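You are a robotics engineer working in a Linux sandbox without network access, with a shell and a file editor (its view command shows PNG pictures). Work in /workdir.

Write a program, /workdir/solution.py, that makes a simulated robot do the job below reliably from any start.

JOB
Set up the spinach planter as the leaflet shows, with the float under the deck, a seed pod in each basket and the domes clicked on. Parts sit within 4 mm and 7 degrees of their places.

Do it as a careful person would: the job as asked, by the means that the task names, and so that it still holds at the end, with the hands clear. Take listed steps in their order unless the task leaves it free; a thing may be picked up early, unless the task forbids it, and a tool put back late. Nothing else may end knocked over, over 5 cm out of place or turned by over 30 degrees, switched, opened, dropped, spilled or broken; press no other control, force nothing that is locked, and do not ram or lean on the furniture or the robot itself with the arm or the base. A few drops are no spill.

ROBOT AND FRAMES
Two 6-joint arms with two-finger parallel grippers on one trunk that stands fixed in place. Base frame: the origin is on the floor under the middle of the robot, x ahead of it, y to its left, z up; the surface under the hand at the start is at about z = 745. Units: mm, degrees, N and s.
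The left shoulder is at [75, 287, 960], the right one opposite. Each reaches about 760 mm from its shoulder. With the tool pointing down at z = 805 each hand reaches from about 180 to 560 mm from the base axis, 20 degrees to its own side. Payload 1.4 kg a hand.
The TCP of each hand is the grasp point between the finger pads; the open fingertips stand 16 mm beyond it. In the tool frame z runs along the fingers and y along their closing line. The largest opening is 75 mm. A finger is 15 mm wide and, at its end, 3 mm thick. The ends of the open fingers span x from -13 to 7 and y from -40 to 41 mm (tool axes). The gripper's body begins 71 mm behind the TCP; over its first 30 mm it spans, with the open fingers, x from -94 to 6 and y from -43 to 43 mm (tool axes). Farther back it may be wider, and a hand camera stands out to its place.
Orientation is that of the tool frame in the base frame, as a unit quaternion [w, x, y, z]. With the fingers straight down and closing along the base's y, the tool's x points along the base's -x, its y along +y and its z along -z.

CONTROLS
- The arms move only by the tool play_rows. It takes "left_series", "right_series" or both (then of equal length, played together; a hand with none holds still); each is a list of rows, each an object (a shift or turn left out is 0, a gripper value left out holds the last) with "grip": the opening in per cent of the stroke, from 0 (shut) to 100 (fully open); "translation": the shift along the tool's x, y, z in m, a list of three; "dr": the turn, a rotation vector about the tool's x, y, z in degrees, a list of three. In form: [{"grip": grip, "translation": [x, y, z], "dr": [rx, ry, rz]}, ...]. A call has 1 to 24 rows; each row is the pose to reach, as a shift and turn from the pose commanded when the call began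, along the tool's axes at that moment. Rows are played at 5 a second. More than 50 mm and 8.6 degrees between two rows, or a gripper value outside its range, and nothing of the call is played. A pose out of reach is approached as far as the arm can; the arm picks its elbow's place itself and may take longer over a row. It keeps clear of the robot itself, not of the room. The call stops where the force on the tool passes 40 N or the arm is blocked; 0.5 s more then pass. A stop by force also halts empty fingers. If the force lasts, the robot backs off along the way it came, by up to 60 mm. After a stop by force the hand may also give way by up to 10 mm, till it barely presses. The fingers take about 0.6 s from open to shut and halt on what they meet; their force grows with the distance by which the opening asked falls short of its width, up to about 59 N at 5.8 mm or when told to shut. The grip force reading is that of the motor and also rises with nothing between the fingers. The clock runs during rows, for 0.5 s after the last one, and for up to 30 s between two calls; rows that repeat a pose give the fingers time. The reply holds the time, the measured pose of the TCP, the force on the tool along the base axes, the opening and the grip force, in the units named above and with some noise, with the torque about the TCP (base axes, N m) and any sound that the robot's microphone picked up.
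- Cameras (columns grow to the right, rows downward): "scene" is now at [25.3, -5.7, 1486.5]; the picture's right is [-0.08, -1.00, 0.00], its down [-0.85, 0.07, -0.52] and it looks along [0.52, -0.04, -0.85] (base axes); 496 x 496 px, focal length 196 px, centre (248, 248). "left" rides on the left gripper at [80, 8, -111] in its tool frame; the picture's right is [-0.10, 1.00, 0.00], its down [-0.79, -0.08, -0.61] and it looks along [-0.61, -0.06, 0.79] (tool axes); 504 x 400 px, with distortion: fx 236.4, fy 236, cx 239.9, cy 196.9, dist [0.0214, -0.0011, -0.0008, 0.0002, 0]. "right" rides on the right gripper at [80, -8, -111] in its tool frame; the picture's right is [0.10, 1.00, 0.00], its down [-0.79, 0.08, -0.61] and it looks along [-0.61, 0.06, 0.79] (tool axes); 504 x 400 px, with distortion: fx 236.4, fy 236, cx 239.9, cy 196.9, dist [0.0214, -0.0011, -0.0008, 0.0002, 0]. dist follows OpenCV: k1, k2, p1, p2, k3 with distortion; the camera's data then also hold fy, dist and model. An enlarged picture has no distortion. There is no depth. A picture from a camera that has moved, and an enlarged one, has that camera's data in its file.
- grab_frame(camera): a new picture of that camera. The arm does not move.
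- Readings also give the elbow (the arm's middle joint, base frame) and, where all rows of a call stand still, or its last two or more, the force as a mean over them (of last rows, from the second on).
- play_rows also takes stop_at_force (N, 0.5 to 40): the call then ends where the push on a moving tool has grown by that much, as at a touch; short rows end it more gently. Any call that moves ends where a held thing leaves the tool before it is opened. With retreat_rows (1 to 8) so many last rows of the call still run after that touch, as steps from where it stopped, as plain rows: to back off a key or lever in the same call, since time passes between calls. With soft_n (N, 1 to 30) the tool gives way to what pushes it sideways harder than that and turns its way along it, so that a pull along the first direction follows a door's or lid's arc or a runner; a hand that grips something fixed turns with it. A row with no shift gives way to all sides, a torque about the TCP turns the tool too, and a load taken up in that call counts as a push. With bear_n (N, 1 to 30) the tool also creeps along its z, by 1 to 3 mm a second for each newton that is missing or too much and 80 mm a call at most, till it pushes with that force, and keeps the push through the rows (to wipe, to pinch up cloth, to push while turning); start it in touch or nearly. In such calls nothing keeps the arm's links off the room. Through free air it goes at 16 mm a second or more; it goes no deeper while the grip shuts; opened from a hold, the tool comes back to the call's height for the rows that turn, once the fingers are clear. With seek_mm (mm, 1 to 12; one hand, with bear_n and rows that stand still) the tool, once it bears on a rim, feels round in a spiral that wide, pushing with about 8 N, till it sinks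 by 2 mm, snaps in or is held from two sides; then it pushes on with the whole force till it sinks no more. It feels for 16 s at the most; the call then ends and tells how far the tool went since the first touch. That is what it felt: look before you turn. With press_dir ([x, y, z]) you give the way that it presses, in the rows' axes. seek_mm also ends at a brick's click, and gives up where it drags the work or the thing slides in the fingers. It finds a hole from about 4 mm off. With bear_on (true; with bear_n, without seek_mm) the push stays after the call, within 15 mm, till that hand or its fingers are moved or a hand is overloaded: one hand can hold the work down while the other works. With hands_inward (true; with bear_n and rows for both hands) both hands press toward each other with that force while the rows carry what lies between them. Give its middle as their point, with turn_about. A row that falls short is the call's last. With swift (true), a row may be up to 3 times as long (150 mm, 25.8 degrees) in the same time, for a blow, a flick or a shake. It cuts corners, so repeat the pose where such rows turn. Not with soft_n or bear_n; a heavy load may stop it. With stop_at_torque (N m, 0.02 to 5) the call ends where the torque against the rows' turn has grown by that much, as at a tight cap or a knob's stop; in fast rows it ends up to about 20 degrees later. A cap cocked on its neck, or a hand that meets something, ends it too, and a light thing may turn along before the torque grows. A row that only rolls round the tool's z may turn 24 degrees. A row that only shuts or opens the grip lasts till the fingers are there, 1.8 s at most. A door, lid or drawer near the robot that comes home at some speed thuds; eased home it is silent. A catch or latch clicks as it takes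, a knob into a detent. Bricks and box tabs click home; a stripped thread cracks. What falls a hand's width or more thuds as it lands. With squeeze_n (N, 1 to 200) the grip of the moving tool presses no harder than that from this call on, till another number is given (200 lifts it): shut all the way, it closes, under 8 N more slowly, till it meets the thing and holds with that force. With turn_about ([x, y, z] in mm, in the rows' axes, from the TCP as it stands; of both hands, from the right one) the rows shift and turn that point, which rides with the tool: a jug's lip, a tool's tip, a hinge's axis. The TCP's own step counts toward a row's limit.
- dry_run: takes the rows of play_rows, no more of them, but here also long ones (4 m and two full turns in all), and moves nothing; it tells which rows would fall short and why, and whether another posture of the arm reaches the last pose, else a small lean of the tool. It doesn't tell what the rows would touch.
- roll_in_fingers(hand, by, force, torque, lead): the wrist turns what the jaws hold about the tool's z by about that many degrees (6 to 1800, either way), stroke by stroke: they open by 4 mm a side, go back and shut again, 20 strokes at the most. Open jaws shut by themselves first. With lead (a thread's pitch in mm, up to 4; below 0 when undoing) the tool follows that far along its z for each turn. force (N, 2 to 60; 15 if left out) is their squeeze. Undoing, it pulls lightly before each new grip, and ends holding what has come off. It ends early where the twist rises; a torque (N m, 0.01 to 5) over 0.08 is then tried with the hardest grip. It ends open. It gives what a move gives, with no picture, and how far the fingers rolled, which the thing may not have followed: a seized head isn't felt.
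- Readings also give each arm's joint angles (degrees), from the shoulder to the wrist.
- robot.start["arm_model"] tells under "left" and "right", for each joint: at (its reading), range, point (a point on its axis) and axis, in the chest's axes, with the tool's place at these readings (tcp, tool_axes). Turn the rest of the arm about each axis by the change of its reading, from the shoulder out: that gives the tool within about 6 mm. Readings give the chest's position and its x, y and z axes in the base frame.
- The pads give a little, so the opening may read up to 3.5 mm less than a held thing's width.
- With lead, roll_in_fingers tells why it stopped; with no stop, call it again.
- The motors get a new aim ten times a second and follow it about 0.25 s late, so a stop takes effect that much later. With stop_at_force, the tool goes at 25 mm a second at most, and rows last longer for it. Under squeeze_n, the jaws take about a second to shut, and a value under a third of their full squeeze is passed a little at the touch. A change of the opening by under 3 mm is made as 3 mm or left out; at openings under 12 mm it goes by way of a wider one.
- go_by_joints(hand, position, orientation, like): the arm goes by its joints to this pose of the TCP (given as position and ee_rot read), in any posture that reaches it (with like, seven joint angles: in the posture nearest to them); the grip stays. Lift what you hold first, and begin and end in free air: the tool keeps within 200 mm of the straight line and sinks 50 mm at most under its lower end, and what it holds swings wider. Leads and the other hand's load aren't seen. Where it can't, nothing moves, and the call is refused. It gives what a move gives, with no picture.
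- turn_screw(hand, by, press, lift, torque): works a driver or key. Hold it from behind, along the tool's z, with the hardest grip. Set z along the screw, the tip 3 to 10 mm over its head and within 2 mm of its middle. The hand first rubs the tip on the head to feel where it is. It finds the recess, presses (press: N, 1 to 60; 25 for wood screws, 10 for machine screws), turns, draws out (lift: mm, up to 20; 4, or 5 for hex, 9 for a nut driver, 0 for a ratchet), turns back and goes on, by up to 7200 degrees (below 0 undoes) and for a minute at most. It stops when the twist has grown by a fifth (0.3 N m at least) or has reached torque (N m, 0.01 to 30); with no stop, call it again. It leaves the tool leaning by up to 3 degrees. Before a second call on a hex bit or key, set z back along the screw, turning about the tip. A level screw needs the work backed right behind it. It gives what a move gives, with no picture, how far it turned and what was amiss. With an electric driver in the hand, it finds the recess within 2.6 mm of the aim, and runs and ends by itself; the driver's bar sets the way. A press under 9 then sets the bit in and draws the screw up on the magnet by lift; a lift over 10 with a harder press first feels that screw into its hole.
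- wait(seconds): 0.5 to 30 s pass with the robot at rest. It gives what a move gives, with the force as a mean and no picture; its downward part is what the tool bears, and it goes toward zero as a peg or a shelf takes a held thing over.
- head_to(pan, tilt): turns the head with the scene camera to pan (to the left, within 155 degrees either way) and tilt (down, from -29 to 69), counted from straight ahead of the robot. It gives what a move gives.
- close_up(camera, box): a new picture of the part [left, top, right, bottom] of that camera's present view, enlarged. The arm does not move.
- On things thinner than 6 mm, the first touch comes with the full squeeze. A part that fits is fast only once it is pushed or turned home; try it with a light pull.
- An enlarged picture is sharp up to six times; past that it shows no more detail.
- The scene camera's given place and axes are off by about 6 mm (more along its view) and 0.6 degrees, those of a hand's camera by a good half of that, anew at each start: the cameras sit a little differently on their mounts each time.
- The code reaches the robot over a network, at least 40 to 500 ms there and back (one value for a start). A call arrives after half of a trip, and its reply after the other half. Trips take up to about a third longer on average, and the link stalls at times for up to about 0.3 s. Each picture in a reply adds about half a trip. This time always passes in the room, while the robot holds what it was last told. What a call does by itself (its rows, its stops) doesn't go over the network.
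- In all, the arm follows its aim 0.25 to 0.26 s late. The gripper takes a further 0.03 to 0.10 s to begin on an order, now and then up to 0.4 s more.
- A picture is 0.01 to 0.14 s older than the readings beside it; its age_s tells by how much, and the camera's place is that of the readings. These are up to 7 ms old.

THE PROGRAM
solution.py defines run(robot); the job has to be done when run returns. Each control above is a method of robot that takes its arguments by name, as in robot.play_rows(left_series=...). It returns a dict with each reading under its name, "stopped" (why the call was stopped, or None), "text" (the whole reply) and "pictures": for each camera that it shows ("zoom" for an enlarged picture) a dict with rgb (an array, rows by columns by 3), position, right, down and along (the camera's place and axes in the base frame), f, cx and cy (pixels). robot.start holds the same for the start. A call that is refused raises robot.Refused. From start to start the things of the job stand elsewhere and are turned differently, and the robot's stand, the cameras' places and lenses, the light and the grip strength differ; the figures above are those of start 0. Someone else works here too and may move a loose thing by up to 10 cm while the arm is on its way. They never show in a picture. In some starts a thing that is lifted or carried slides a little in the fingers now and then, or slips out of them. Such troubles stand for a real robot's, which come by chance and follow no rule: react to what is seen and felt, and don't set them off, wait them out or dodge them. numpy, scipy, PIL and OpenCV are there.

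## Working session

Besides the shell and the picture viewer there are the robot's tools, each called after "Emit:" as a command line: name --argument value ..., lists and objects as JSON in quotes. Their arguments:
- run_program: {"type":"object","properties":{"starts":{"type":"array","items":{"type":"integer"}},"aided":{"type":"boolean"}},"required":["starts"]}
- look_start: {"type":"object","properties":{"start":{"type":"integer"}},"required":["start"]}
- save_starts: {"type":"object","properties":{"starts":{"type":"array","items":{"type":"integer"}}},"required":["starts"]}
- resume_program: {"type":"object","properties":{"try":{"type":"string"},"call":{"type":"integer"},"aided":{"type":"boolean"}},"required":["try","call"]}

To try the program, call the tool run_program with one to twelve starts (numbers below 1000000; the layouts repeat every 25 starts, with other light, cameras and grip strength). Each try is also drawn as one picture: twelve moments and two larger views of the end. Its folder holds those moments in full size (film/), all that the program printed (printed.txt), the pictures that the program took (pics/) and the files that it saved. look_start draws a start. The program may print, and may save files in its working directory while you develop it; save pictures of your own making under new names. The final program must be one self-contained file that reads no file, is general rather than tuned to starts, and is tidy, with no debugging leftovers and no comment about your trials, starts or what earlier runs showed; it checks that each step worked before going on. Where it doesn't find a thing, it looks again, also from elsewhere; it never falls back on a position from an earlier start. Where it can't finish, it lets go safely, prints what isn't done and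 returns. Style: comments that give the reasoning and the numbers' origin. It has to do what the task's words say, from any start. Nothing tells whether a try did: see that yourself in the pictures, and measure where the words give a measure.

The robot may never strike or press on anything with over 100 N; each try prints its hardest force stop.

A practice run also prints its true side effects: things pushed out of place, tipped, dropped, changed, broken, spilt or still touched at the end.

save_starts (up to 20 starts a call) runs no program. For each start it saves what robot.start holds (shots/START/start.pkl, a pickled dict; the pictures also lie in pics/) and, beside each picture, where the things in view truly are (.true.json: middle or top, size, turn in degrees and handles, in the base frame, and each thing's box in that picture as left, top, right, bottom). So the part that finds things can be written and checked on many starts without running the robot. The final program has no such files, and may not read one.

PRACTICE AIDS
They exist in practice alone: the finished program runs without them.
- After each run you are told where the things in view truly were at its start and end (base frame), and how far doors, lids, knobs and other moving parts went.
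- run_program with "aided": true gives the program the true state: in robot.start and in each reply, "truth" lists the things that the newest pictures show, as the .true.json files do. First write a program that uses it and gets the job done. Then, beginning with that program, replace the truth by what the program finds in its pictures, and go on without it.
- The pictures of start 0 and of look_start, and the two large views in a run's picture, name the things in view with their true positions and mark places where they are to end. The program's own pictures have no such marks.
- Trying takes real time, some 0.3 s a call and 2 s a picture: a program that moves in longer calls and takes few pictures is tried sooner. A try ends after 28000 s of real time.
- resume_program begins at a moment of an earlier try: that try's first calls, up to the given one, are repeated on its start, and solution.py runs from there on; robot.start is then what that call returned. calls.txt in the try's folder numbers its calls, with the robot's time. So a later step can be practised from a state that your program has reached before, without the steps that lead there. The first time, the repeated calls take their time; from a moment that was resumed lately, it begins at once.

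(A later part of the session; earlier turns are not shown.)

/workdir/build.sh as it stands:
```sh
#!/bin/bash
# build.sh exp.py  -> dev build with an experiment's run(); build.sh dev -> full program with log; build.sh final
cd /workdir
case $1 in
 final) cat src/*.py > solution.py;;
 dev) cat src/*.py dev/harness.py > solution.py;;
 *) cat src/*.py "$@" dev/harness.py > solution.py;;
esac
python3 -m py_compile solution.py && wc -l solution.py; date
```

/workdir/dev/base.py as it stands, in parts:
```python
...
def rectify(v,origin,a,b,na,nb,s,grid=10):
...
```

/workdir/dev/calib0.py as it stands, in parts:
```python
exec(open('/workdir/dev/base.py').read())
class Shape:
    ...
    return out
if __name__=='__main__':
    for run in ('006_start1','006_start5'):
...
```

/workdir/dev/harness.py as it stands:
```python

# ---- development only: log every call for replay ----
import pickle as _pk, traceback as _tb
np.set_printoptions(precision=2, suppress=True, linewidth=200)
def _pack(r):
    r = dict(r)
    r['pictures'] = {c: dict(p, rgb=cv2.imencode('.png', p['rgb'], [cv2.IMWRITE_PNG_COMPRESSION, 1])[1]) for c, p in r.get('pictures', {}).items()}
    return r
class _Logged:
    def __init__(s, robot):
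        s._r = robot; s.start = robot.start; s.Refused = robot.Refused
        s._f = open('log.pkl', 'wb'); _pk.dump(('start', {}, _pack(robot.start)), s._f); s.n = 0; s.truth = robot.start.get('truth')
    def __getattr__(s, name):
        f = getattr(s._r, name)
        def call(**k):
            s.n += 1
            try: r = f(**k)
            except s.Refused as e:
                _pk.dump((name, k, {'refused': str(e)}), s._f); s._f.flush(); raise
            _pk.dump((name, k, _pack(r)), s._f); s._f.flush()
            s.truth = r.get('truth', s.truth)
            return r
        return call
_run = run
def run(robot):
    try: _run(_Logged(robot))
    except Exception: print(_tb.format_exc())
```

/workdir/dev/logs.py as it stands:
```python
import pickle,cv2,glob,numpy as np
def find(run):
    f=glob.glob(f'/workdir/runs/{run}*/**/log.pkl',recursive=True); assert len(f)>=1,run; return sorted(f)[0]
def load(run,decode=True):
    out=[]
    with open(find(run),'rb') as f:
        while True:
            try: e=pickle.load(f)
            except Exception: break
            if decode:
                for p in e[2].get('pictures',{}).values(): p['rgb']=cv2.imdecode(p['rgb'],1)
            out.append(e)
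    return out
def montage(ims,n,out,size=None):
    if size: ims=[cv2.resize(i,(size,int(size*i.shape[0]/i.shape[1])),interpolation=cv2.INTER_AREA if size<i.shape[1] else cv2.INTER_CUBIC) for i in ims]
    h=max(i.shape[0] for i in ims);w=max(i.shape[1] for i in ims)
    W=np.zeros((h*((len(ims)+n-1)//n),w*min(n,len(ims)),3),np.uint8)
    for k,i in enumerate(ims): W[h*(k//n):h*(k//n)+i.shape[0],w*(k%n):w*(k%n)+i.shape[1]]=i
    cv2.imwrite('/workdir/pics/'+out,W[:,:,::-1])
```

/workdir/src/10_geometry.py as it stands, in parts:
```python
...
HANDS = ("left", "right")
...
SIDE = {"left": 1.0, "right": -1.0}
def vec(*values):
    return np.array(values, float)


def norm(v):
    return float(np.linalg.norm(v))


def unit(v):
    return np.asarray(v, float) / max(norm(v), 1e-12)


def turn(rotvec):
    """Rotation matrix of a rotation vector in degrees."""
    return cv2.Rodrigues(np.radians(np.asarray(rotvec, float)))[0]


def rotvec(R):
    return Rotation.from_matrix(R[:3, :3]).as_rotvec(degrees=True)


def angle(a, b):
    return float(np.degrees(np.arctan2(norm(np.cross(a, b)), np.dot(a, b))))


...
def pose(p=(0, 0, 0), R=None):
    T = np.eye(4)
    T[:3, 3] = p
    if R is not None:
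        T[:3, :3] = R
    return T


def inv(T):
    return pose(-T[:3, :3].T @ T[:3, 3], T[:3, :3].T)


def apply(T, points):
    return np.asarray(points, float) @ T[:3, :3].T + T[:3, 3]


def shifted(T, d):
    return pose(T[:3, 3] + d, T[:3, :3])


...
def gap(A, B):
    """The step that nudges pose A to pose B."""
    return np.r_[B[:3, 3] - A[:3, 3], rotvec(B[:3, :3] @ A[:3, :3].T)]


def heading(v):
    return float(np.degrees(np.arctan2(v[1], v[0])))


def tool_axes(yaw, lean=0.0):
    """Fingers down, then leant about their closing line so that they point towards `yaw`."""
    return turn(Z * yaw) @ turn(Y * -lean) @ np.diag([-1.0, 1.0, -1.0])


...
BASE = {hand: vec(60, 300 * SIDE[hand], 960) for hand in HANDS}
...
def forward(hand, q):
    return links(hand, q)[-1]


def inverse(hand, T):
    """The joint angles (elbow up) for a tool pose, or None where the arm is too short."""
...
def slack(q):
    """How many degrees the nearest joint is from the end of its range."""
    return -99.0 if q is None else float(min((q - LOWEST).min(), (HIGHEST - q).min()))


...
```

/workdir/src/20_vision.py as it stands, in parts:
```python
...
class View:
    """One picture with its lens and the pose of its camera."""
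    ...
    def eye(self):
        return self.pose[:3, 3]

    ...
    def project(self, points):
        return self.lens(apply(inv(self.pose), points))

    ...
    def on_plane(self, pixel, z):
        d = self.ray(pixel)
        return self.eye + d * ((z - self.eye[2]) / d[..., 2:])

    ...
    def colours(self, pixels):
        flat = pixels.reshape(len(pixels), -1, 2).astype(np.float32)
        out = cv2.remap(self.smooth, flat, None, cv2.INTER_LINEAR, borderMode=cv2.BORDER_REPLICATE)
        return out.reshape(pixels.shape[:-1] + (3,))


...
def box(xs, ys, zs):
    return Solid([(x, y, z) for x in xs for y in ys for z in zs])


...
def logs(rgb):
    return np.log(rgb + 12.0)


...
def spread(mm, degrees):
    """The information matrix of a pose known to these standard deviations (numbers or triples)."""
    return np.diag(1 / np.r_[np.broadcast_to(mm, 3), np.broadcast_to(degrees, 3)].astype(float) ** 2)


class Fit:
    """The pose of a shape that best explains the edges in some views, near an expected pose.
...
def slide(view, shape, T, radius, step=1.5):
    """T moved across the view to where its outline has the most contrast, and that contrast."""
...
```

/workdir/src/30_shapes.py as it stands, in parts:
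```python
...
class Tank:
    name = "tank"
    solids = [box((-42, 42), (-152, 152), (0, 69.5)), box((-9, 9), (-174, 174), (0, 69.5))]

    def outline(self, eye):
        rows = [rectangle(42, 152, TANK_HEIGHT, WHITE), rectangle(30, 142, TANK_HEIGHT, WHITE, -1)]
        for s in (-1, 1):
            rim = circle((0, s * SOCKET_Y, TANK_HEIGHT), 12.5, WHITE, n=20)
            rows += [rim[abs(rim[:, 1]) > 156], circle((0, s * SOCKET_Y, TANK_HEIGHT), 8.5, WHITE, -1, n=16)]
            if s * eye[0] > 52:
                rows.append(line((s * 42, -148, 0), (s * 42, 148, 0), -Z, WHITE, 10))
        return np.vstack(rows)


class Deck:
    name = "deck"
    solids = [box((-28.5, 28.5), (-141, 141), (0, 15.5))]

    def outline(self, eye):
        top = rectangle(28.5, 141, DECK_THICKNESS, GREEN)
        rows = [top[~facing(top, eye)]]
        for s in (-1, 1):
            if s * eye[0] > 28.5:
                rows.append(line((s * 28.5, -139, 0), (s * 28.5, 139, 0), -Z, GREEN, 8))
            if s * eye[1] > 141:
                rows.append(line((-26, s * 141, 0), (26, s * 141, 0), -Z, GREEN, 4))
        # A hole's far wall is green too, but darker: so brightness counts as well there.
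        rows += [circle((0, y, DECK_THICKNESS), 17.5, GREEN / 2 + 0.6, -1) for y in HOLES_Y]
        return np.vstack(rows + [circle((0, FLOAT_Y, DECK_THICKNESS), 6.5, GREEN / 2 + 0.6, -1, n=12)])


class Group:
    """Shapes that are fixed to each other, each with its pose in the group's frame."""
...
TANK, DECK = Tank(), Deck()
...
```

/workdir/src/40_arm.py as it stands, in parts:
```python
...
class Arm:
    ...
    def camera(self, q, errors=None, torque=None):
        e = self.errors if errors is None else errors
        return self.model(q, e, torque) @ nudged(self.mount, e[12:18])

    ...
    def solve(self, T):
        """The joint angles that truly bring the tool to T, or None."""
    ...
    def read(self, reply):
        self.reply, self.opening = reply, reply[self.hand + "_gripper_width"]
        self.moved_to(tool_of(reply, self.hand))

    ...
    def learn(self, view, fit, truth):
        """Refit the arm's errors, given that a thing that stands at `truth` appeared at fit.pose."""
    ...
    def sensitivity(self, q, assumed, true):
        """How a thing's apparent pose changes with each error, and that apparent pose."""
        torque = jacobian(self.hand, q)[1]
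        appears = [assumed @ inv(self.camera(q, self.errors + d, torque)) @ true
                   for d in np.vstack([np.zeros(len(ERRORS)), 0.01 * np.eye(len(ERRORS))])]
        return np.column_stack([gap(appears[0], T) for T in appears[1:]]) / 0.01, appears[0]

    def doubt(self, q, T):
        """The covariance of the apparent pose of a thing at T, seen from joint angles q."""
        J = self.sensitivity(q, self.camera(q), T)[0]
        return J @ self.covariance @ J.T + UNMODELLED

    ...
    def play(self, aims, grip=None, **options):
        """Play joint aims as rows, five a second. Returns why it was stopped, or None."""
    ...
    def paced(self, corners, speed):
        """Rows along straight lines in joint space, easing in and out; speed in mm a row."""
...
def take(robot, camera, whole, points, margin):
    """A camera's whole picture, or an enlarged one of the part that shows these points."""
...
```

```bash
cd /workdir; cat > src/50_scene.py <<'E'


# ---------------------------------------------------------------------------
# Finding things with the head camera
# ---------------------------------------------------------------------------
def corners(low, high):
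    return box(*zip(low, high)).points


def top_view(view, low, high, z, mm):
    """The picture as if seen from straight above the plane z; rows run along x, columns along y."""
    x, y = np.meshgrid(np.arange(low[0], high[0], mm), np.arange(low[1], high[1], mm), indexing="ij")
    return view.colours(view.project(np.stack([x, y, np.full_like(x, z)], -1)))


def find_long_part(view, shape, height, foot, yaws):
    """The best fit of a long, level part anywhere on the bench, by the edges of its top face."""
    low, high, mm = vec(130, -520), vec(760, 520), 2.0
    image = logs(top_view(view, low, high, foot + height, mm))
    rows = shape.outline(vec(0, 0, 2000))
    rows = rows[abs(rows[:, 2] - height) < 4]
    tone = cv2.GaussianBlur(image @ shape.tone.astype(np.float32), (0, 0), 1.0)
    tone = np.tanh(np.maximum(tone - np.median(tone), 0) / 0.6).astype(np.float32)
    found = []
    for yaw in yaws:
        R = turn(Z * yaw)
        half = (abs(rows[:, :3] @ R.T).max(0)[:2] / mm).astype(int) + 4
        mask = np.zeros(2 * half + 1, np.float32)
        for side in (-1, 1):
            at = np.round((rows[:, :3] - side * 3.5 * rows[:, 6:9]) @ R.T / mm).astype(int)[:, :2] + half
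            np.add.at(mask, tuple(at.T), side / len(rows))
        score = cv2.matchTemplate(tone, mask, cv2.TM_CCORR)
        best = np.unravel_index(score.argmax(), score.shape)
        found.append((score.max(), pose(np.r_[low + (best + half) * mm, foot], R)))
    found.sort(key=lambda f: -f[0])
    fits = [Fit([view], shape, T, spread((20, 20, 8), (0.6, 0.6, 4))) for _, T in found[:3]]
    return max(fits, key=lambda f: f.count)


def level(T, z):
    return pose((T[0, 3], T[1, 3], z), turn(Z * heading(T[:3, 0])))


class Head:
    """The scene camera. It stays put, and the tank fixes its true pose."""

    def __init__(self, robot):
        self.robot, self.correction = robot, np.eye(4)
        robot.head_to(pan=0, tilt=58)
        robot.wait(seconds=0.5)
        self.whole = View(robot.grab_frame(camera="scene")["pictures"]["scene"])

    def look(self, points, margin=4):
        view = take(self.robot, "scene", self.whole, points, margin)
        view.pose = self.correction @ view.given
        return view

    def anchor(self, seen, truth):
        self.correction = truth @ inv(seen) @ self.correction
        self.whole.pose = self.correction @ self.whole.given
E
sed -i 's/^    name = "tank"/    name, tone = "tank", WHITE/; s/^    name = "deck"/    name, tone = "deck", GREEN/' src/30_shapes.py
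cat > dev/common.py <<'E'
PARK={h:vec(85*SIDE[h],10,80,70,0,0) for h in HANDS}
BODY=np.array([(x,y,z) for x in(-94,6) for y in(-60,60) for z in(-71,-110)]+[(0,40,16),(0,-40,16),(100,0,-100),(70,0,-90),(100,0,-130)])
def setup(robot,hands=HANDS):
    arms={h:Arm(robot,h) for h in HANDS}
    for h,a in arms.items(): a.play(a.paced([a.aim,PARK[h]],45))
    head=Head(robot)
    v=head.look(corners((250,-380,757),(650,330,830)))
    f=find_long_part(v,TANK,70,757,range(-12,13,3)); d=find_long_part(v,DECK,16,767,range(-12,13,3))
    v=head.look(apply(f.pose,corners((-50,-185,0),(240,185,70))))
    f=Fit([v],TANK,f.pose,spread((20,20,8),(0.6,0.6,4))); tank=level(f.pose,757); head.anchor(f.pose,tank); v.pose=head.correction@v.given
    v.blockers=[s.at(tank) for s in TANK.solids]
    d=Fit([v],DECK,level(d.pose,767),spread((20,20,.5),(.1,.1,4)),reaches=(10,6,4,2.5,2)); deck=d.pose
    print('tank',tank[:3,3],heading(tank[:3,0]),f.support,'deck',(inv(tank)@deck)[:3,3],rotvec(inv(tank)@deck),d.support)
    both=Group([(TANK,np.eye(4)),(DECK,inv(tank)@deck)])
    def safe(T):
        P=apply(T,BODY)
        return P[:,2].min()>860 and all(p[2]>990 or p[0]<tank[0,3]+150 for p in P) and P[:,0].max()<tank[0,3]+230
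    for h in hands:
        a=arms[h]; cands=[]
        mid=apply(tank,(40,0,50))
        for yaw in (-100,-50,0,50,100):
          for tx in (-30,0,30):
            for ty in (-40,-20,0,20):
              for dist in (260,340):
                base=heading(mid-BASE[h]); R=turn(Z*base)@turn(vec(tx,ty,0))@tool_axes(yaw)
                T=pose(mid-R@(vec(80,0,-111)+dist*unit(vec(-0.25,0,1))),R); q=inverse(h,T)
                if slack(q)>3 and safe(T):
                    J=a.sensitivity(q,a.camera(q),tank)[0]; cands.append((q,J/vec(.6,.6,.6,.15,.15,.15)[:,None]))
        a.play(a.paced([a.aim,inverse(h,pose(vec(330,SIDE[h]*150,1060),tool_axes(-SIDE[h]*30,25)))],45))
        for k in range(7):
            ok=sorted(cands,key=lambda c:-np.linalg.slogdet(np.eye(6)+c[1]@a.covariance@c[1].T)[1]+0.004*abs(c[0]-a.q).max())
            for q,J in ok:
                path=a.paced([a.aim,q],45)
                if all(safe(forward(h,p)) for p in path): break
            a.play(path+[q]); v=a.look(); C=a.doubt(v.angles,tank)
            starts=[tank]
            if k<3:
                starts=sorted([slide(v,both,pose(v.eye+R@(tank[:3,3]-v.eye),R@tank[:3,:3]),36,2) for R in [turn(v.pose[:3,2]*r) for r in range(-6,7,2)]],key=lambda b:-b[1]); starts=[s[0] for s in starts[:3]]
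            f=max((Fit([v],both,tank,np.linalg.inv(4*C),start=s,reaches=(8,6,4,2.5,2,2)) for s in starts),key=lambda f:f.count)
            print(h,k,len(cands),q.round(),f.count,round(f.support,2),gap(tank,f.pose),np.sqrt(np.diag(C)))
            if f.support>0.7: a.learn(v,f,tank)
        print(a.errors); print(np.sqrt(np.diag(a.covariance)))
        a.play(a.paced([a.aim,inverse(h,pose(vec(330,SIDE[h]*150,1060),tool_axes(-SIDE[h]*30,25))),PARK[h]],45))
    return arms,head,tank,deck
E
cat > dev/exp_shapes.py <<'E'
def run(robot):
    arms,head,tank,deck=setup(robot)
    keep=[]
    def shot(a,pts,tag,other=None):
        v=a.look(pts,10); keep.append(dict(tag=tag,n=robot.n,pose=v.pose,tool=a.tool,other=other and other.tool,opening=other and other.opening))
    L,R=arms['left'],arms['right']
    head.look(apply(tank,corners((-130,150,0),(300,560,50)))); truth={(t['name'],tuple(t['centre'])):t for t in robot.truth}
    head.look(apply(tank,corners((-130,-560,0),(300,-150,50)))); truth.update({(t['name'],tuple(t['centre'])):t for t in robot.truth})
    # the left hand, seen by the right one
    R.play(R.paced([R.aim,R.solve(pose((300,-120,1050),tool_axes(50,45)))],45))
    for yaw,lean,op in ((-45,20,75),(45,0,75),(-135,0,75),(10,0,30),(-90,10,30),(-150,0,0),(45,0,0)):
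        for z in (1000,980,960):
            q=L.solve(pose((330,110,z),tool_axes(yaw,lean)))
            if slack(q)>0: break
        else: print('no',yaw); continue
        L.play(L.paced([L.aim,q],45)+[q]*3,grip=op); R.read(L.reply)
        shot(R,apply(L.tool,corners((-90,-60,-130),(90,60,16))),f'hand {yaw}',L)
        shot(R,apply(L.tool,corners((-30,-op/2-5,-35),(10,op/2+5,16))),f'tips {yaw}',L)
        if yaw in(-45,10,-150): shot(L,apply(L.tool,corners((-30,-op/2-5,-35),(10,op/2+5,16))),f'own {op}',L)
    for a in (L,R): a.play(a.paced([a.aim,PARK[a.hand]],45),grip=75)
    for a,names in ((L,('net basket','spinach seed pod')),(R,('grow dome','water float'))):
        seen=set()
        for t in sorted(truth.values(),key=lambda t:-t['centre'][0]*(t['centre'][0]<560)):
            key=(t['name'],t['tilt']//20)
            if t['name'] not in names or key in seen: continue
            seen.add(key); c=np.array(t['centre'])
            for lean,back in ((0,(0,0,100)),(35,(-45,0,85))):
                yaw=heading(c-BASE[a.hand]); T=pose(c+turn(Z*yaw)@vec(*back),tool_axes(yaw,lean)); q=a.solve(T)
                if slack(q)<0 or (a is R and apply(T,BODY)[:,0].max()>tank[0,3]+170): continue
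                a.play(a.paced([a.aim,q],40)+[q]); shot(a,c+corners((-25,-25,-35),(25,25,35)),t); 
        a.play(a.paced([a.aim,a.solve(shifted(a.tool,Z*60)),PARK[a.hand]],45))
    _pk.dump(keep,open('keep.pkl','wb'))
E
./build.sh dev/common.py dev/exp_shapes.py
```

```text
799 solution.py
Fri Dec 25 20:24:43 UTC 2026
```

Emit:
run_program --starts '[5,7]' --aided true

```text
start 5: the program ran to its end; ended at 170 s after 92 calls; force stops 0; side effects: none; picture: runs/008_start5/film.png
truly, at the start (base frame, mm): water float middle [624.0, -485.0, 792.0], turned -116.0 degrees; planter deck middle [516.0, -80.0, 775.0], turned -90.0 degrees; net basket middle [329.0, 145.0, 772.0], turned -122.0 degrees; spinach seed pod middle [649.0, 224.0, 788.0], turned 169.0 degrees; net basket middle [353.0, 319.0, 772.0], turned 137.0 degrees; spinach seed pod middle [474.0, 335.0, 757.0], turned -171.0 degrees; net basket middle [565.0, 376.0, 773.0], turned 4.0 degrees; spinach seed pod middle [456.0, 148.0, 788.0], turned 92.0 degrees; net basket middle [477.0, 204.0, 784.0], turned -53.0 degrees; spinach seed pod middle [370.0, 256.0, 788.0], turned -88.0 degrees; lamp post middle [616.0, -328.0, 857.0], turned -90.0 degrees; lamp post middle [616.0, -402.0, 857.0], turned -90.0 degrees; grow light bar middle [611.0, -80.0, 776.0], turned -90.0 degrees; grow dome middle [387.0, -485.0, 768.0], turned -176.0 degrees; grow dome middle [561.0, -497.0, 762.0], turned 27.0 degrees; grow dome middle [425.0, -361.0, 774.0], turned 156.0 degrees
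truly, at the end (base frame, mm): water float middle [624.0, -485.0, 792.0], turned -116.0 degrees; planter deck middle [516.0, -80.0, 775.0], turned -90.0 degrees; net basket middle [329.0, 145.0, 772.0], turned -122.0 degrees; spinach seed pod middle [649.0, 224.0, 788.0], turned 169.0 degrees; net basket middle [353.0, 319.0, 772.0], turned 137.0 degrees; spinach seed pod middle [474.0, 335.0, 757.0], turned -171.0 degrees; net basket middle [565.0, 376.0, 773.0], turned 4.0 degrees; spinach seed pod middle [456.0, 148.0, 788.0], turned 92.0 degrees; net basket middle [477.0, 204.0, 784.0], turned -53.0 degrees; spinach seed pod middle [370.0, 256.0, 788.0], turned -88.0 degrees; lamp post middle [616.0, -328.0, 857.0], turned -90.0 degrees; lamp post middle [616.0, -402.0, 857.0], turned -90.0 degrees; grow light bar middle [611.0, -80.0, 776.0], turned -90.0 degrees; grow dome middle [387.0, -485.0, 768.0], turned -176.0 degrees; grow dome middle [561.0, -497.0, 762.0], turned 27.0 degrees; grow dome middle [425.0, -361.0, 774.0], turned 156.0 degrees
tank [418.27 -66.4  757.  ] -0.37087853635524476 0.9273927392739274 deck [100.78   0.91  10.26] [ 0.01 -0.01 -0.03] 1.0
left 0 46 [-43.  50.  41.  69.   0.  -0.] 390 0.97 [  2.4  -27.16  -0.36  -0.89  -2.37  -1.45] [23.46 21.04  9.7   2.67  2.77  2.98]
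left 1 46 [-17.   7. 117.  27.  43. 114.] 410 0.89 [ 5.12 -4.44  1.78  0.14 -0.9   0.8 ] [6.85 6.06 4.3  0.65 0.67 0.31]
left 2 46 [-77.  22. 107.  31. -47.  74.] 428 0.98 [ 2.37  2.42  1.41 -0.03  0.13 -0.22] [2.82 3.22 2.35 0.48 0.37 0.19]
left 3 46 [ -57.   14.  121.    9.  -37. -102.] 94 0.85 [ 2.32  2.19  0.    0.3  -0.66  0.15] [2.04 0.84 1.35 0.25 0.25 0.18]
left 4 46 [-14.  47.  50.  79.  36. -73.] 346 0.99 [-1.66 -0.02 -0.18 -0.27  0.12 -0.01] [0.99 0.78 0.9  0.22 0.21 0.11]
left 5 46 [ -8.  22. 107.  31.  47. -74.] 316 0.92 [-0.36  0.61 -0.09 -0.22  0.02  0.04] [0.66 0.57 0.69 0.15 0.19 0.12]
left 6 46 [-63.  48.  38.  85. -35. -67.] 383 0.97 [-0.81 -0.33  0.18  0.04  0.05 -0.06] [0.6  0.68 0.61 0.15 0.14 0.1 ]
[-0.16  0.18  0.32  2.66  0.75 -1.93 17.24 17.53 -1.44  0.33 -0.74 -0.05  0.53  1.42 -5.32 -0.04 -0.4  -0.05  0.03  0.01  0.4   0.35]
[0.28 0.3  0.18 0.17 0.06 0.38 1.14 1.06 1.43 0.15 0.15 0.26 0.42 0.85 0.84 0.07 0.06 0.34 0.01 0.01 0.11 0.21]
right 0 51 [30. 26. 80. 54.  0.  0.] 331 0.95 [ -6.65 -29.38  -2.82  -2.05   3.01   1.62] [24.88 19.23  8.98  2.46  2.94  2.99]
right 1 51 [  11.   -1.  137.   10.  -39. -107.] 297 0.85 [-6.66  1.88  0.19  0.47  0.73  0.66] [6.49 5.75 3.72 0.6  0.63 0.38]
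right 2 51 [ 64.  29.  79.  72.  36. -66.] 347 0.91 [-0.2   2.03 -0.49  0.1  -0.13  0.01] [1.81 3.82 1.77 0.33 0.46 0.17]
right 3 51 [-13.  11. 120.  37. -49.  62.] 334 0.93 [ 0.75 -0.58 -2.25 -0.11 -0.21  0.14] [1.15 1.03 1.26 0.27 0.27 0.18]
right 4 51 [ 63.  -1. 121.  37.  46.  73.] 228 0.78 [ 0.52  1.77  0.4   0.33 -0.16  0.14] [0.77 0.84 1.06 0.26 0.19 0.16]
right 5 51 [ -1.  35.  67.  76. -36.  20.] 418 0.92 [ 0.31 -0.01 -0.11  0.    0.01  0.15] [0.68 0.54 0.67 0.16 0.15 0.11]
right 6 51 [55. 25. 74. 74. 36. 72.] 369 0.93 [ 0.26  0.18 -0.18 -0.01  0.05 -0.06] [0.57 0.62 0.56 0.13 0.15 0.1 ]
[ -0.22   0.68  -0.2   -3.34   0.25   1.58 -12.89  15.18   2.91  -0.07  -1.03  -0.08   2.82   3.72  -0.74   0.04   0.32  -0.04   0.03   0.     0.28   0.39]
[0.27 0.26 0.21 0.21 0.05 0.37 0.89 0.92 1.56 0.13 0.15 0.26 0.44 0.89 0.86 0.07 0.06 0.34 0.01 0.01 0.1  0.22]

start 7: the program ran to its end; ended at 178 s after 94 calls; force stops 0; side effects: none; picture: runs/008_start7/film.png
truly, at the start (base frame, mm): water float middle [362.0, -261.0, 804.0], turned 83.0 degrees; planter deck middle [516.0, 70.0, 775.0], turned -90.0 degrees; net basket middle [359.0, 486.0, 772.0], turned -99.0 degrees; spinach seed pod middle [531.0, 329.0, 788.0], turned -138.0 degrees; net basket middle [348.0, 383.0, 784.0], turned -90.0 degrees; spinach seed pod middle [515.0, 387.0, 788.0], turned -99.0 degrees; net basket middle [674.0, 461.0, 772.0], turned 19.0 degrees; spinach seed pod middle [658.0, 393.0, 788.0], turned -13.0 degrees; net basket middle [459.0, 408.0, 784.0], turned -106.0 degrees; spinach seed pod middle [548.0, 442.0, 788.0], turned -147.0 degrees; lamp post middle [616.0, -178.0, 857.0], turned -90.0 degrees; lamp post middle [616.0, -252.0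, 857.0], turned -90.0 degrees; grow light bar middle [611.0, 70.0, 776.0], turned -90.0 degrees; grow dome middle [432.0, -382.0, 762.0], turned -83.0 degrees; grow dome middle [348.0, -330.0, 768.0], turned -77.0 degrees; grow dome middle [480.0, -224.0, 774.0], turned 166.0 degrees
truly, at the end (base frame, mm): water float middle [362.0, -261.0, 804.0], turned 83.0 degrees; planter deck middle [516.0, 70.0, 775.0], turned -90.0 degrees; net basket middle [359.0, 486.0, 772.0], turned -99.0 degrees; spinach seed pod middle [531.0, 329.0, 788.0], turned -138.0 degrees; net basket middle [348.0, 383.0, 784.0], turned -90.0 degrees; spinach seed pod middle [515.0, 387.0, 788.0], turned -99.0 degrees; net basket middle [674.0, 461.0, 772.0], turned 19.0 degrees; spinach seed pod middle [658.0, 393.0, 788.0], turned -13.0 degrees; net basket middle [459.0, 408.0, 784.0], turned -106.0 degrees; spinach seed pod middle [548.0, 442.0, 788.0], turned -147.0 degrees; lamp post middle [616.0, -178.0, 857.0], turned -90.0 degrees; lamp post middle [616.0, -252.0, 857.0], turned -90.0 degrees; grow light bar middle [611.0, 70.0, 776.0], turned -90.0 degrees; grow dome middle [432.0, -382.0, 762.0], turned -83.0 degrees; grow dome middle [348.0, -330.0, 768.0], turned -77.0 degrees; grow dome middle [480.0, -224.0, 774.0], turned 166.0 degrees
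tank [415.17  80.55 757.  ] 1.4425448091224728 0.9636963696369637 deck [100.46  -0.47  10.33] [ 0.01 -0.    0.06] 1.0
left 0 53 [-29.  24.  83.  53.   0.   0.] 344 0.95 [-4.42 -5.24 -4.56 -0.22  1.69  0.36] [24.91 18.98  8.89  2.44  2.96  2.99]
left 1 53 [ -9.  -3. 139.  10.  40. 107.] 299 0.78 [ 1.1  -3.55  0.48 -0.53  1.03 -0.67] [6.48 5.79 3.66 0.6  0.65 0.35]
left 2 53 [-64.  28.  82.  72. -36.  65.] 379 0.95 [ 1.03 -2.07  1.76 -0.11 -0.27 -0.34] [1.82 3.89 1.74 0.33 0.47 0.18]
left 3 53 [ 15.  10. 121.  38.  49. -61.] 338 0.95 [ 0.99 -2.1   0.95  0.16  0.22 -0.36] [1.17 1.05 1.27 0.26 0.28 0.17]
left 4 53 [-63.  -3. 122.  39. -46. -74.] 260 0.9 [ 0.97 -4.21  2.83 -0.53 -0.3  -0.26] [0.78 0.87 1.   0.26 0.19 0.15]
left 5 53 [-21.  41.  55.  83.  -0. -92.] 232 0.86 [-0.9   0.01  0.46 -0.01 -0.02 -0.09] [0.77 0.58 0.73 0.15 0.16 0.1 ]
left 6 53 [ 15.  10. 121.  38.  49. -61.] 333 0.95 [ 0.11 -0.89 -0.26  0.02 -0.07 -0.16] [0.56 0.54 0.61 0.14 0.15 0.1 ]
[  0.89   0.37  -0.23  -0.99  -0.49   1.55 -11.64   0.12  -1.26   0.06  -1.03   0.32  -3.5   -0.07  -3.13   0.24   0.39   0.02   0.02   0.01   0.31   0.39]
[0.27 0.26 0.19 0.22 0.05 0.37 0.89 0.98 1.58 0.12 0.16 0.26 0.44 0.85 0.93 0.07 0.07 0.34 0.01 0.01 0.1  0.22]
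right 0 43 [38. 45. 51. 64. -2. 45.] 393 0.98 [  3.52 -17.89  -6.3   -1.81  -0.22   0.22] [23.83 20.2  10.33  2.58  2.84  2.99]
right 1 43 [ 78.  23. 105.  31.  46. -75.] 358 0.99 [ 0.35 -2.17 -1.32 -0.48  0.19  0.03] [7.14 7.96 5.25 0.65 0.62 0.42]
right 2 43 [  19.    8.  116.   27.  -42. -113.] 409 0.91 [-0.75  0.51 -0.04 -0.05 -0.28 -0.7 ] [3.77 2.46 2.27 0.44 0.52 0.21]
right 3 43 [ 10.  23. 105.  31. -46.  75.] 357 0.92 [ 0.39 -0.1  -0.8   0.04 -0.05 -0.23] [1.49 0.7  0.89 0.21 0.22 0.15]
right 4 43 [ 69.   8. 116.  27.  42. 113.] 164 0.88 [ 1.54 -0.97  1.51 -0.18 -0.22 -0.06] [0.72 0.65 0.88 0.21 0.16 0.14]
right 5 43 [ 16.  50.  45.  81. -36.  73.] 342 0.95 [-0.16  0.17  0.1   0.06 -0.   -0.04] [0.76 0.56 0.67 0.15 0.15 0.08]
right 6 43 [ 58.  16. 119.   9.  37. 102.] 149 0.99 [ 1.35 -0.32 -1.73  0.08 -0.13  0.09] [0.62 0.61 0.56 0.14 0.11 0.12]
[ 0.82  0.2  -0.01 -1.17 -1.45  1.78  4.22 -2.62  1.79 -0.31 -0.74  0.29  0.72 -0.57 -2.57  0.07  0.15  0.03  0.02  0.01  0.33  0.25]
[0.27 0.3  0.21 0.22 0.05 0.38 1.08 1.2  1.59 0.15 0.15 0.26 0.42 0.86 0.92 0.07 0.06 0.34 0.01 0.01 0.12 0.21]
```

```bash
cd /workdir; python3 - <<'E'
import re
s=open('dev/harness.py').read()
s=s.replace("""def run(robot):
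    try: _run(_Logged(robot))
    except Exception: print(_tb.format_exc())
""","""def run(robot):
    import builtins
    out = open('out.txt', 'w'); R = _Logged(robot); lines = []
    def _print(*a):
        t = ' '.join(str(x) for x in a); lines.append(t); out.write('[%d] %s\\n' % (R.n, t)); out.flush()
    globals()['print'] = _print
    try: _run(R)
    except Exception: _print(_tb.format_exc()[-600:])
    builtins.print(lines[-1][-700:] if lines else '')
""")
open('dev/harness.py','w').write(s)
E
cat > dev/t.py <<'E'
exec(open('/workdir/dev/base.py').read())
def kept(run):
    L=load(run); K=pickle.load(open(find(run).replace('log.pkl','keep.pkl'),'rb'))
    for k in K: k['v']=View(L[k['n']][2]['pictures']['zoom']); k['v'].pose=k['pose']
    return K
if __name__=='__main__':
  K=kept('008_start5');K2=kept('008_start7')
  print([k['tag'] if isinstance(k['tag'],str) else (k['tag']['name'],k['tag']['tilt']) for k in K+K2[15:]])
  montage([k['v'].rgb for k in K if isinstance(k['tag'],str)][:16],4,'a.png',400)
  montage([k['v'].rgb for k in K+K2 if not isinstance(k['tag'],str)],5,'b.png',320)
E
cp dev/t.py dev/kept.py; python3 dev/t.py
```

```text
['hand -45', 'tips -45', 'own 75', 'hand 45', 'tips 45', 'hand -135', 'tips -135', 'hand 10', 'tips 10', 'own 30', 'hand -90', 'tips -90', 'hand -150', 'tips -150', 'own 0', 'hand 45', 'tips 45', ('net basket', 0), ('net basket', 0), ('spinach seed pod', 84), ('spinach seed pod', 84), ('spinach seed pod', 0), ('spinach seed pod', 0), ('net basket', 180), ('grow dome', 0), ('grow dome', 0), 'hand 45', 'tips 45', ('spinach seed pod', 0), ('net basket', 0), ('net basket', 0), ('grow dome', 0), ('grow dome', 0), ('grow dome', 180), ('grow dome', 180), ('water float', 0), ('water float', 0)]
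```

View /workdir/pics/a.png

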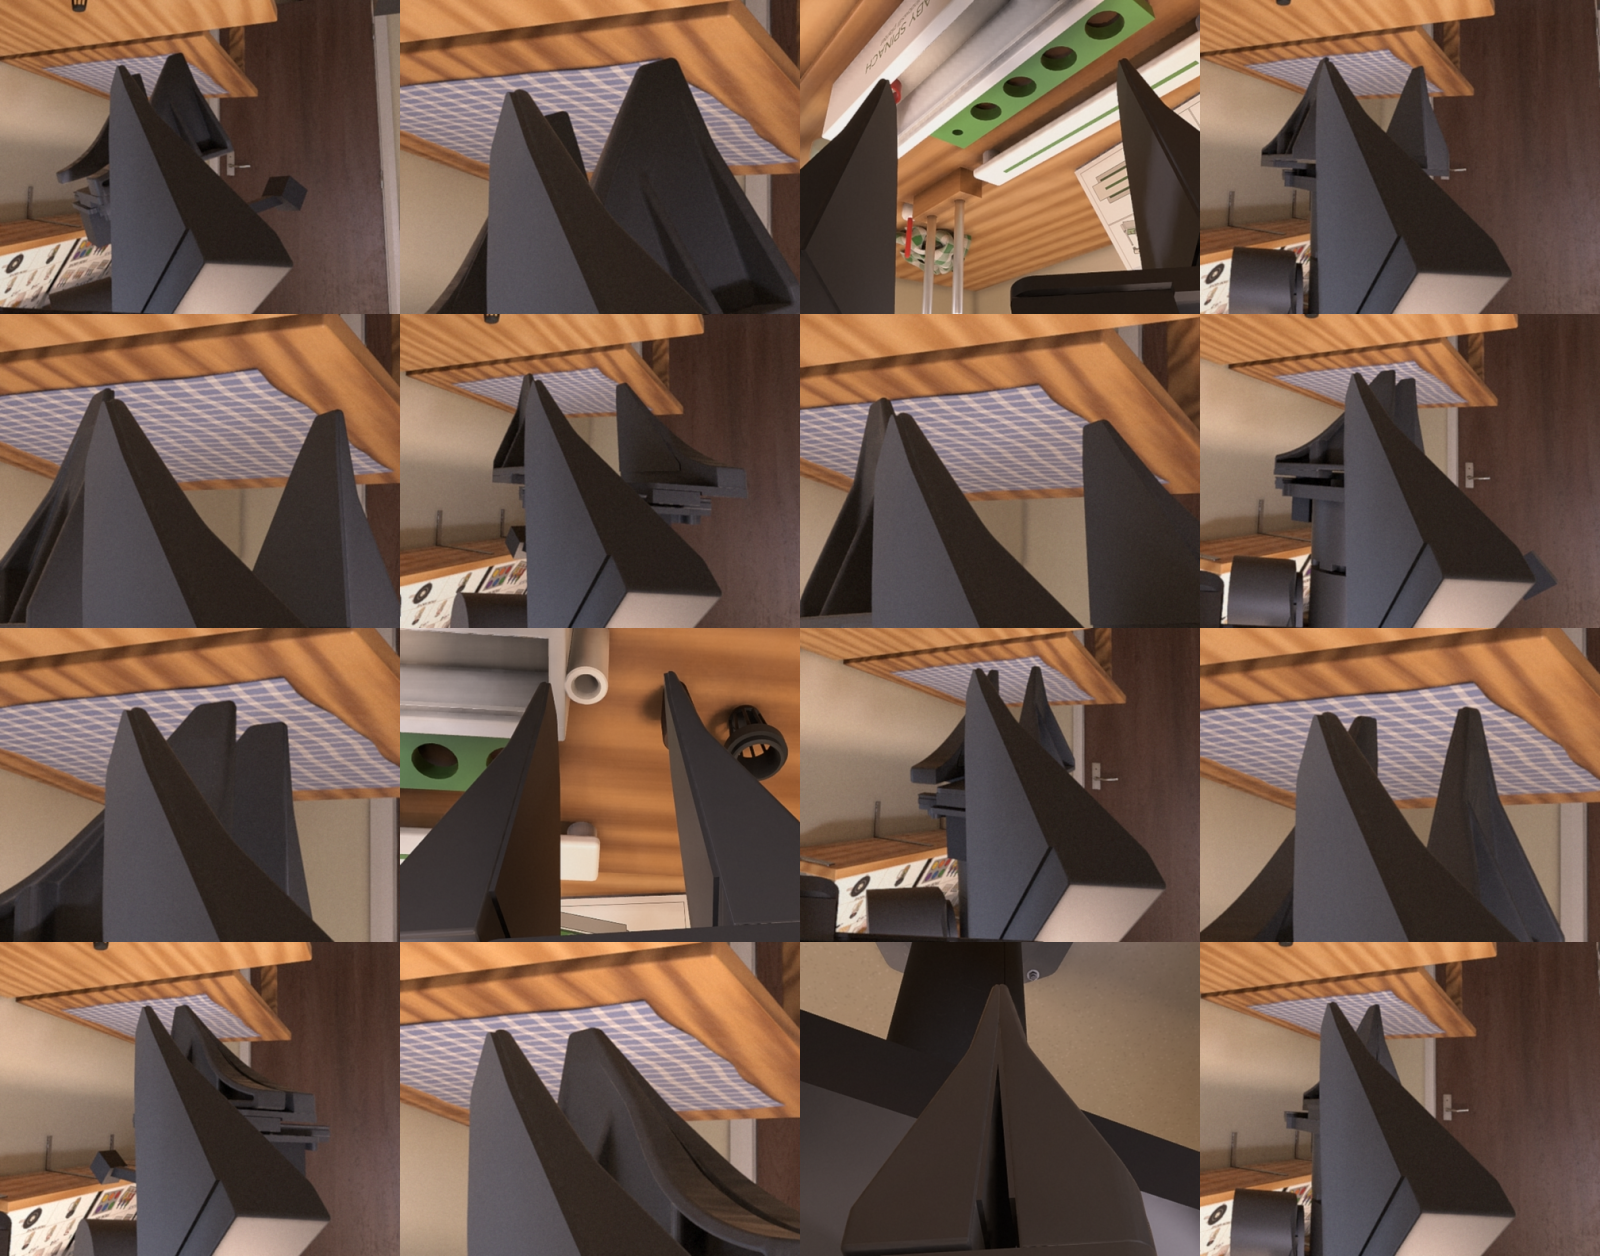

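View /workdir/pics/b.png

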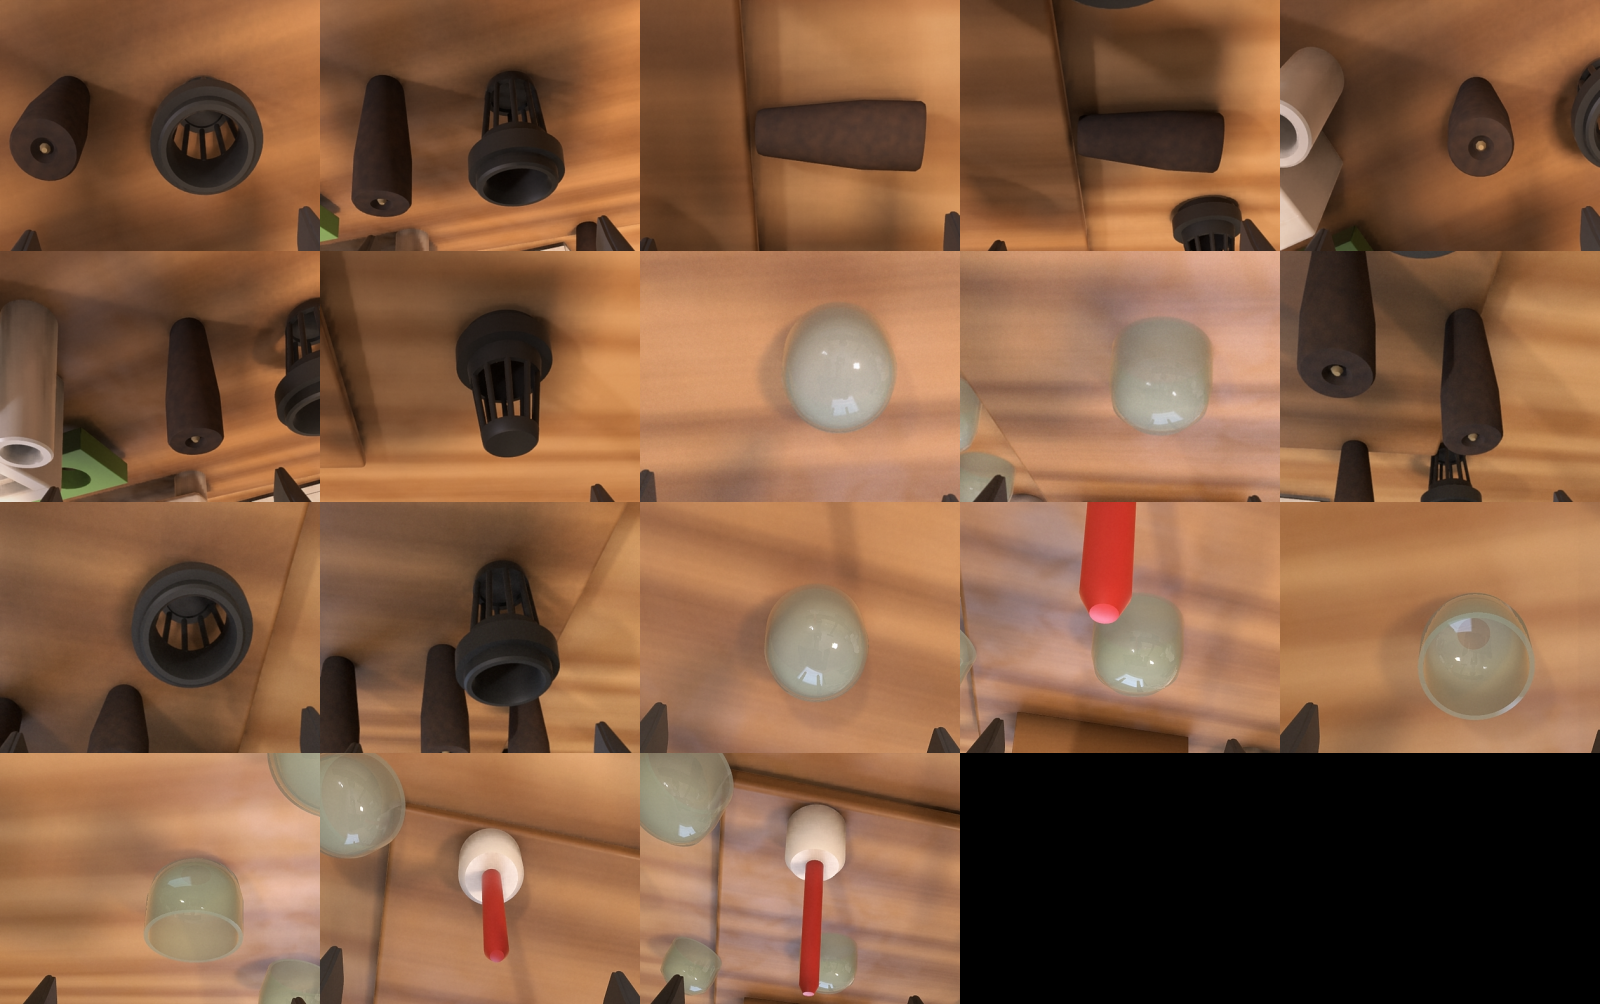

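```bash
cd /workdir; cat > dev/t.py <<'E'
__name__='x';exec(open('/workdir/dev/kept.py').read())
K=kept('008_start5');K2=kept('008_start7')
P=[k for k in K+K2 if not isinstance(k['tag'],str)]
ims=[]
def side(k,px,ztop,H,nb=80):
    v=k['v']; c=v.on_plane(vec(*px)*504/320,ztop); d=c-v.eye; a=unit(np.cross(d,Z)); c[2]=k['tag']['foot_top_z'][0]+H/2
    print(k['tag']['name'],'elev',round(90-angle(-d,Z)),'dist',round(norm(d)))
    return rectify(v,c,a,-Z,60,nb,8,5)
ims=[side(P[1],(199,183),812,55),side(P[6],(190,188),800,55),side(P[13],(177,160),779,34)if 0 else side(P[15],(193,186),779,34)]
v=P[2]['v'];c=v.on_plane(vec(200,136)*504/320,757);a=unit(v.on_plane(vec(280,136)*504/320,760)-v.on_plane(vec(120,133)*504/320,754));b=unit(np.cross(c-v.eye,a))
ims.append(rectify(v,c,b,-a,60,80,8,5))
ims.append(side(P[17],(170,243),851,60,80))
ims.append(side(P[8],(201,135),782,34))
montage(ims,3,'a.png')
E
python3 dev/t.py
```

```text
net basket elev 31 dist 205
net basket elev 31 dist 214
grow dome elev 31 dist 223
water float elev 24 dist 211
grow dome elev 36 dist 206
```

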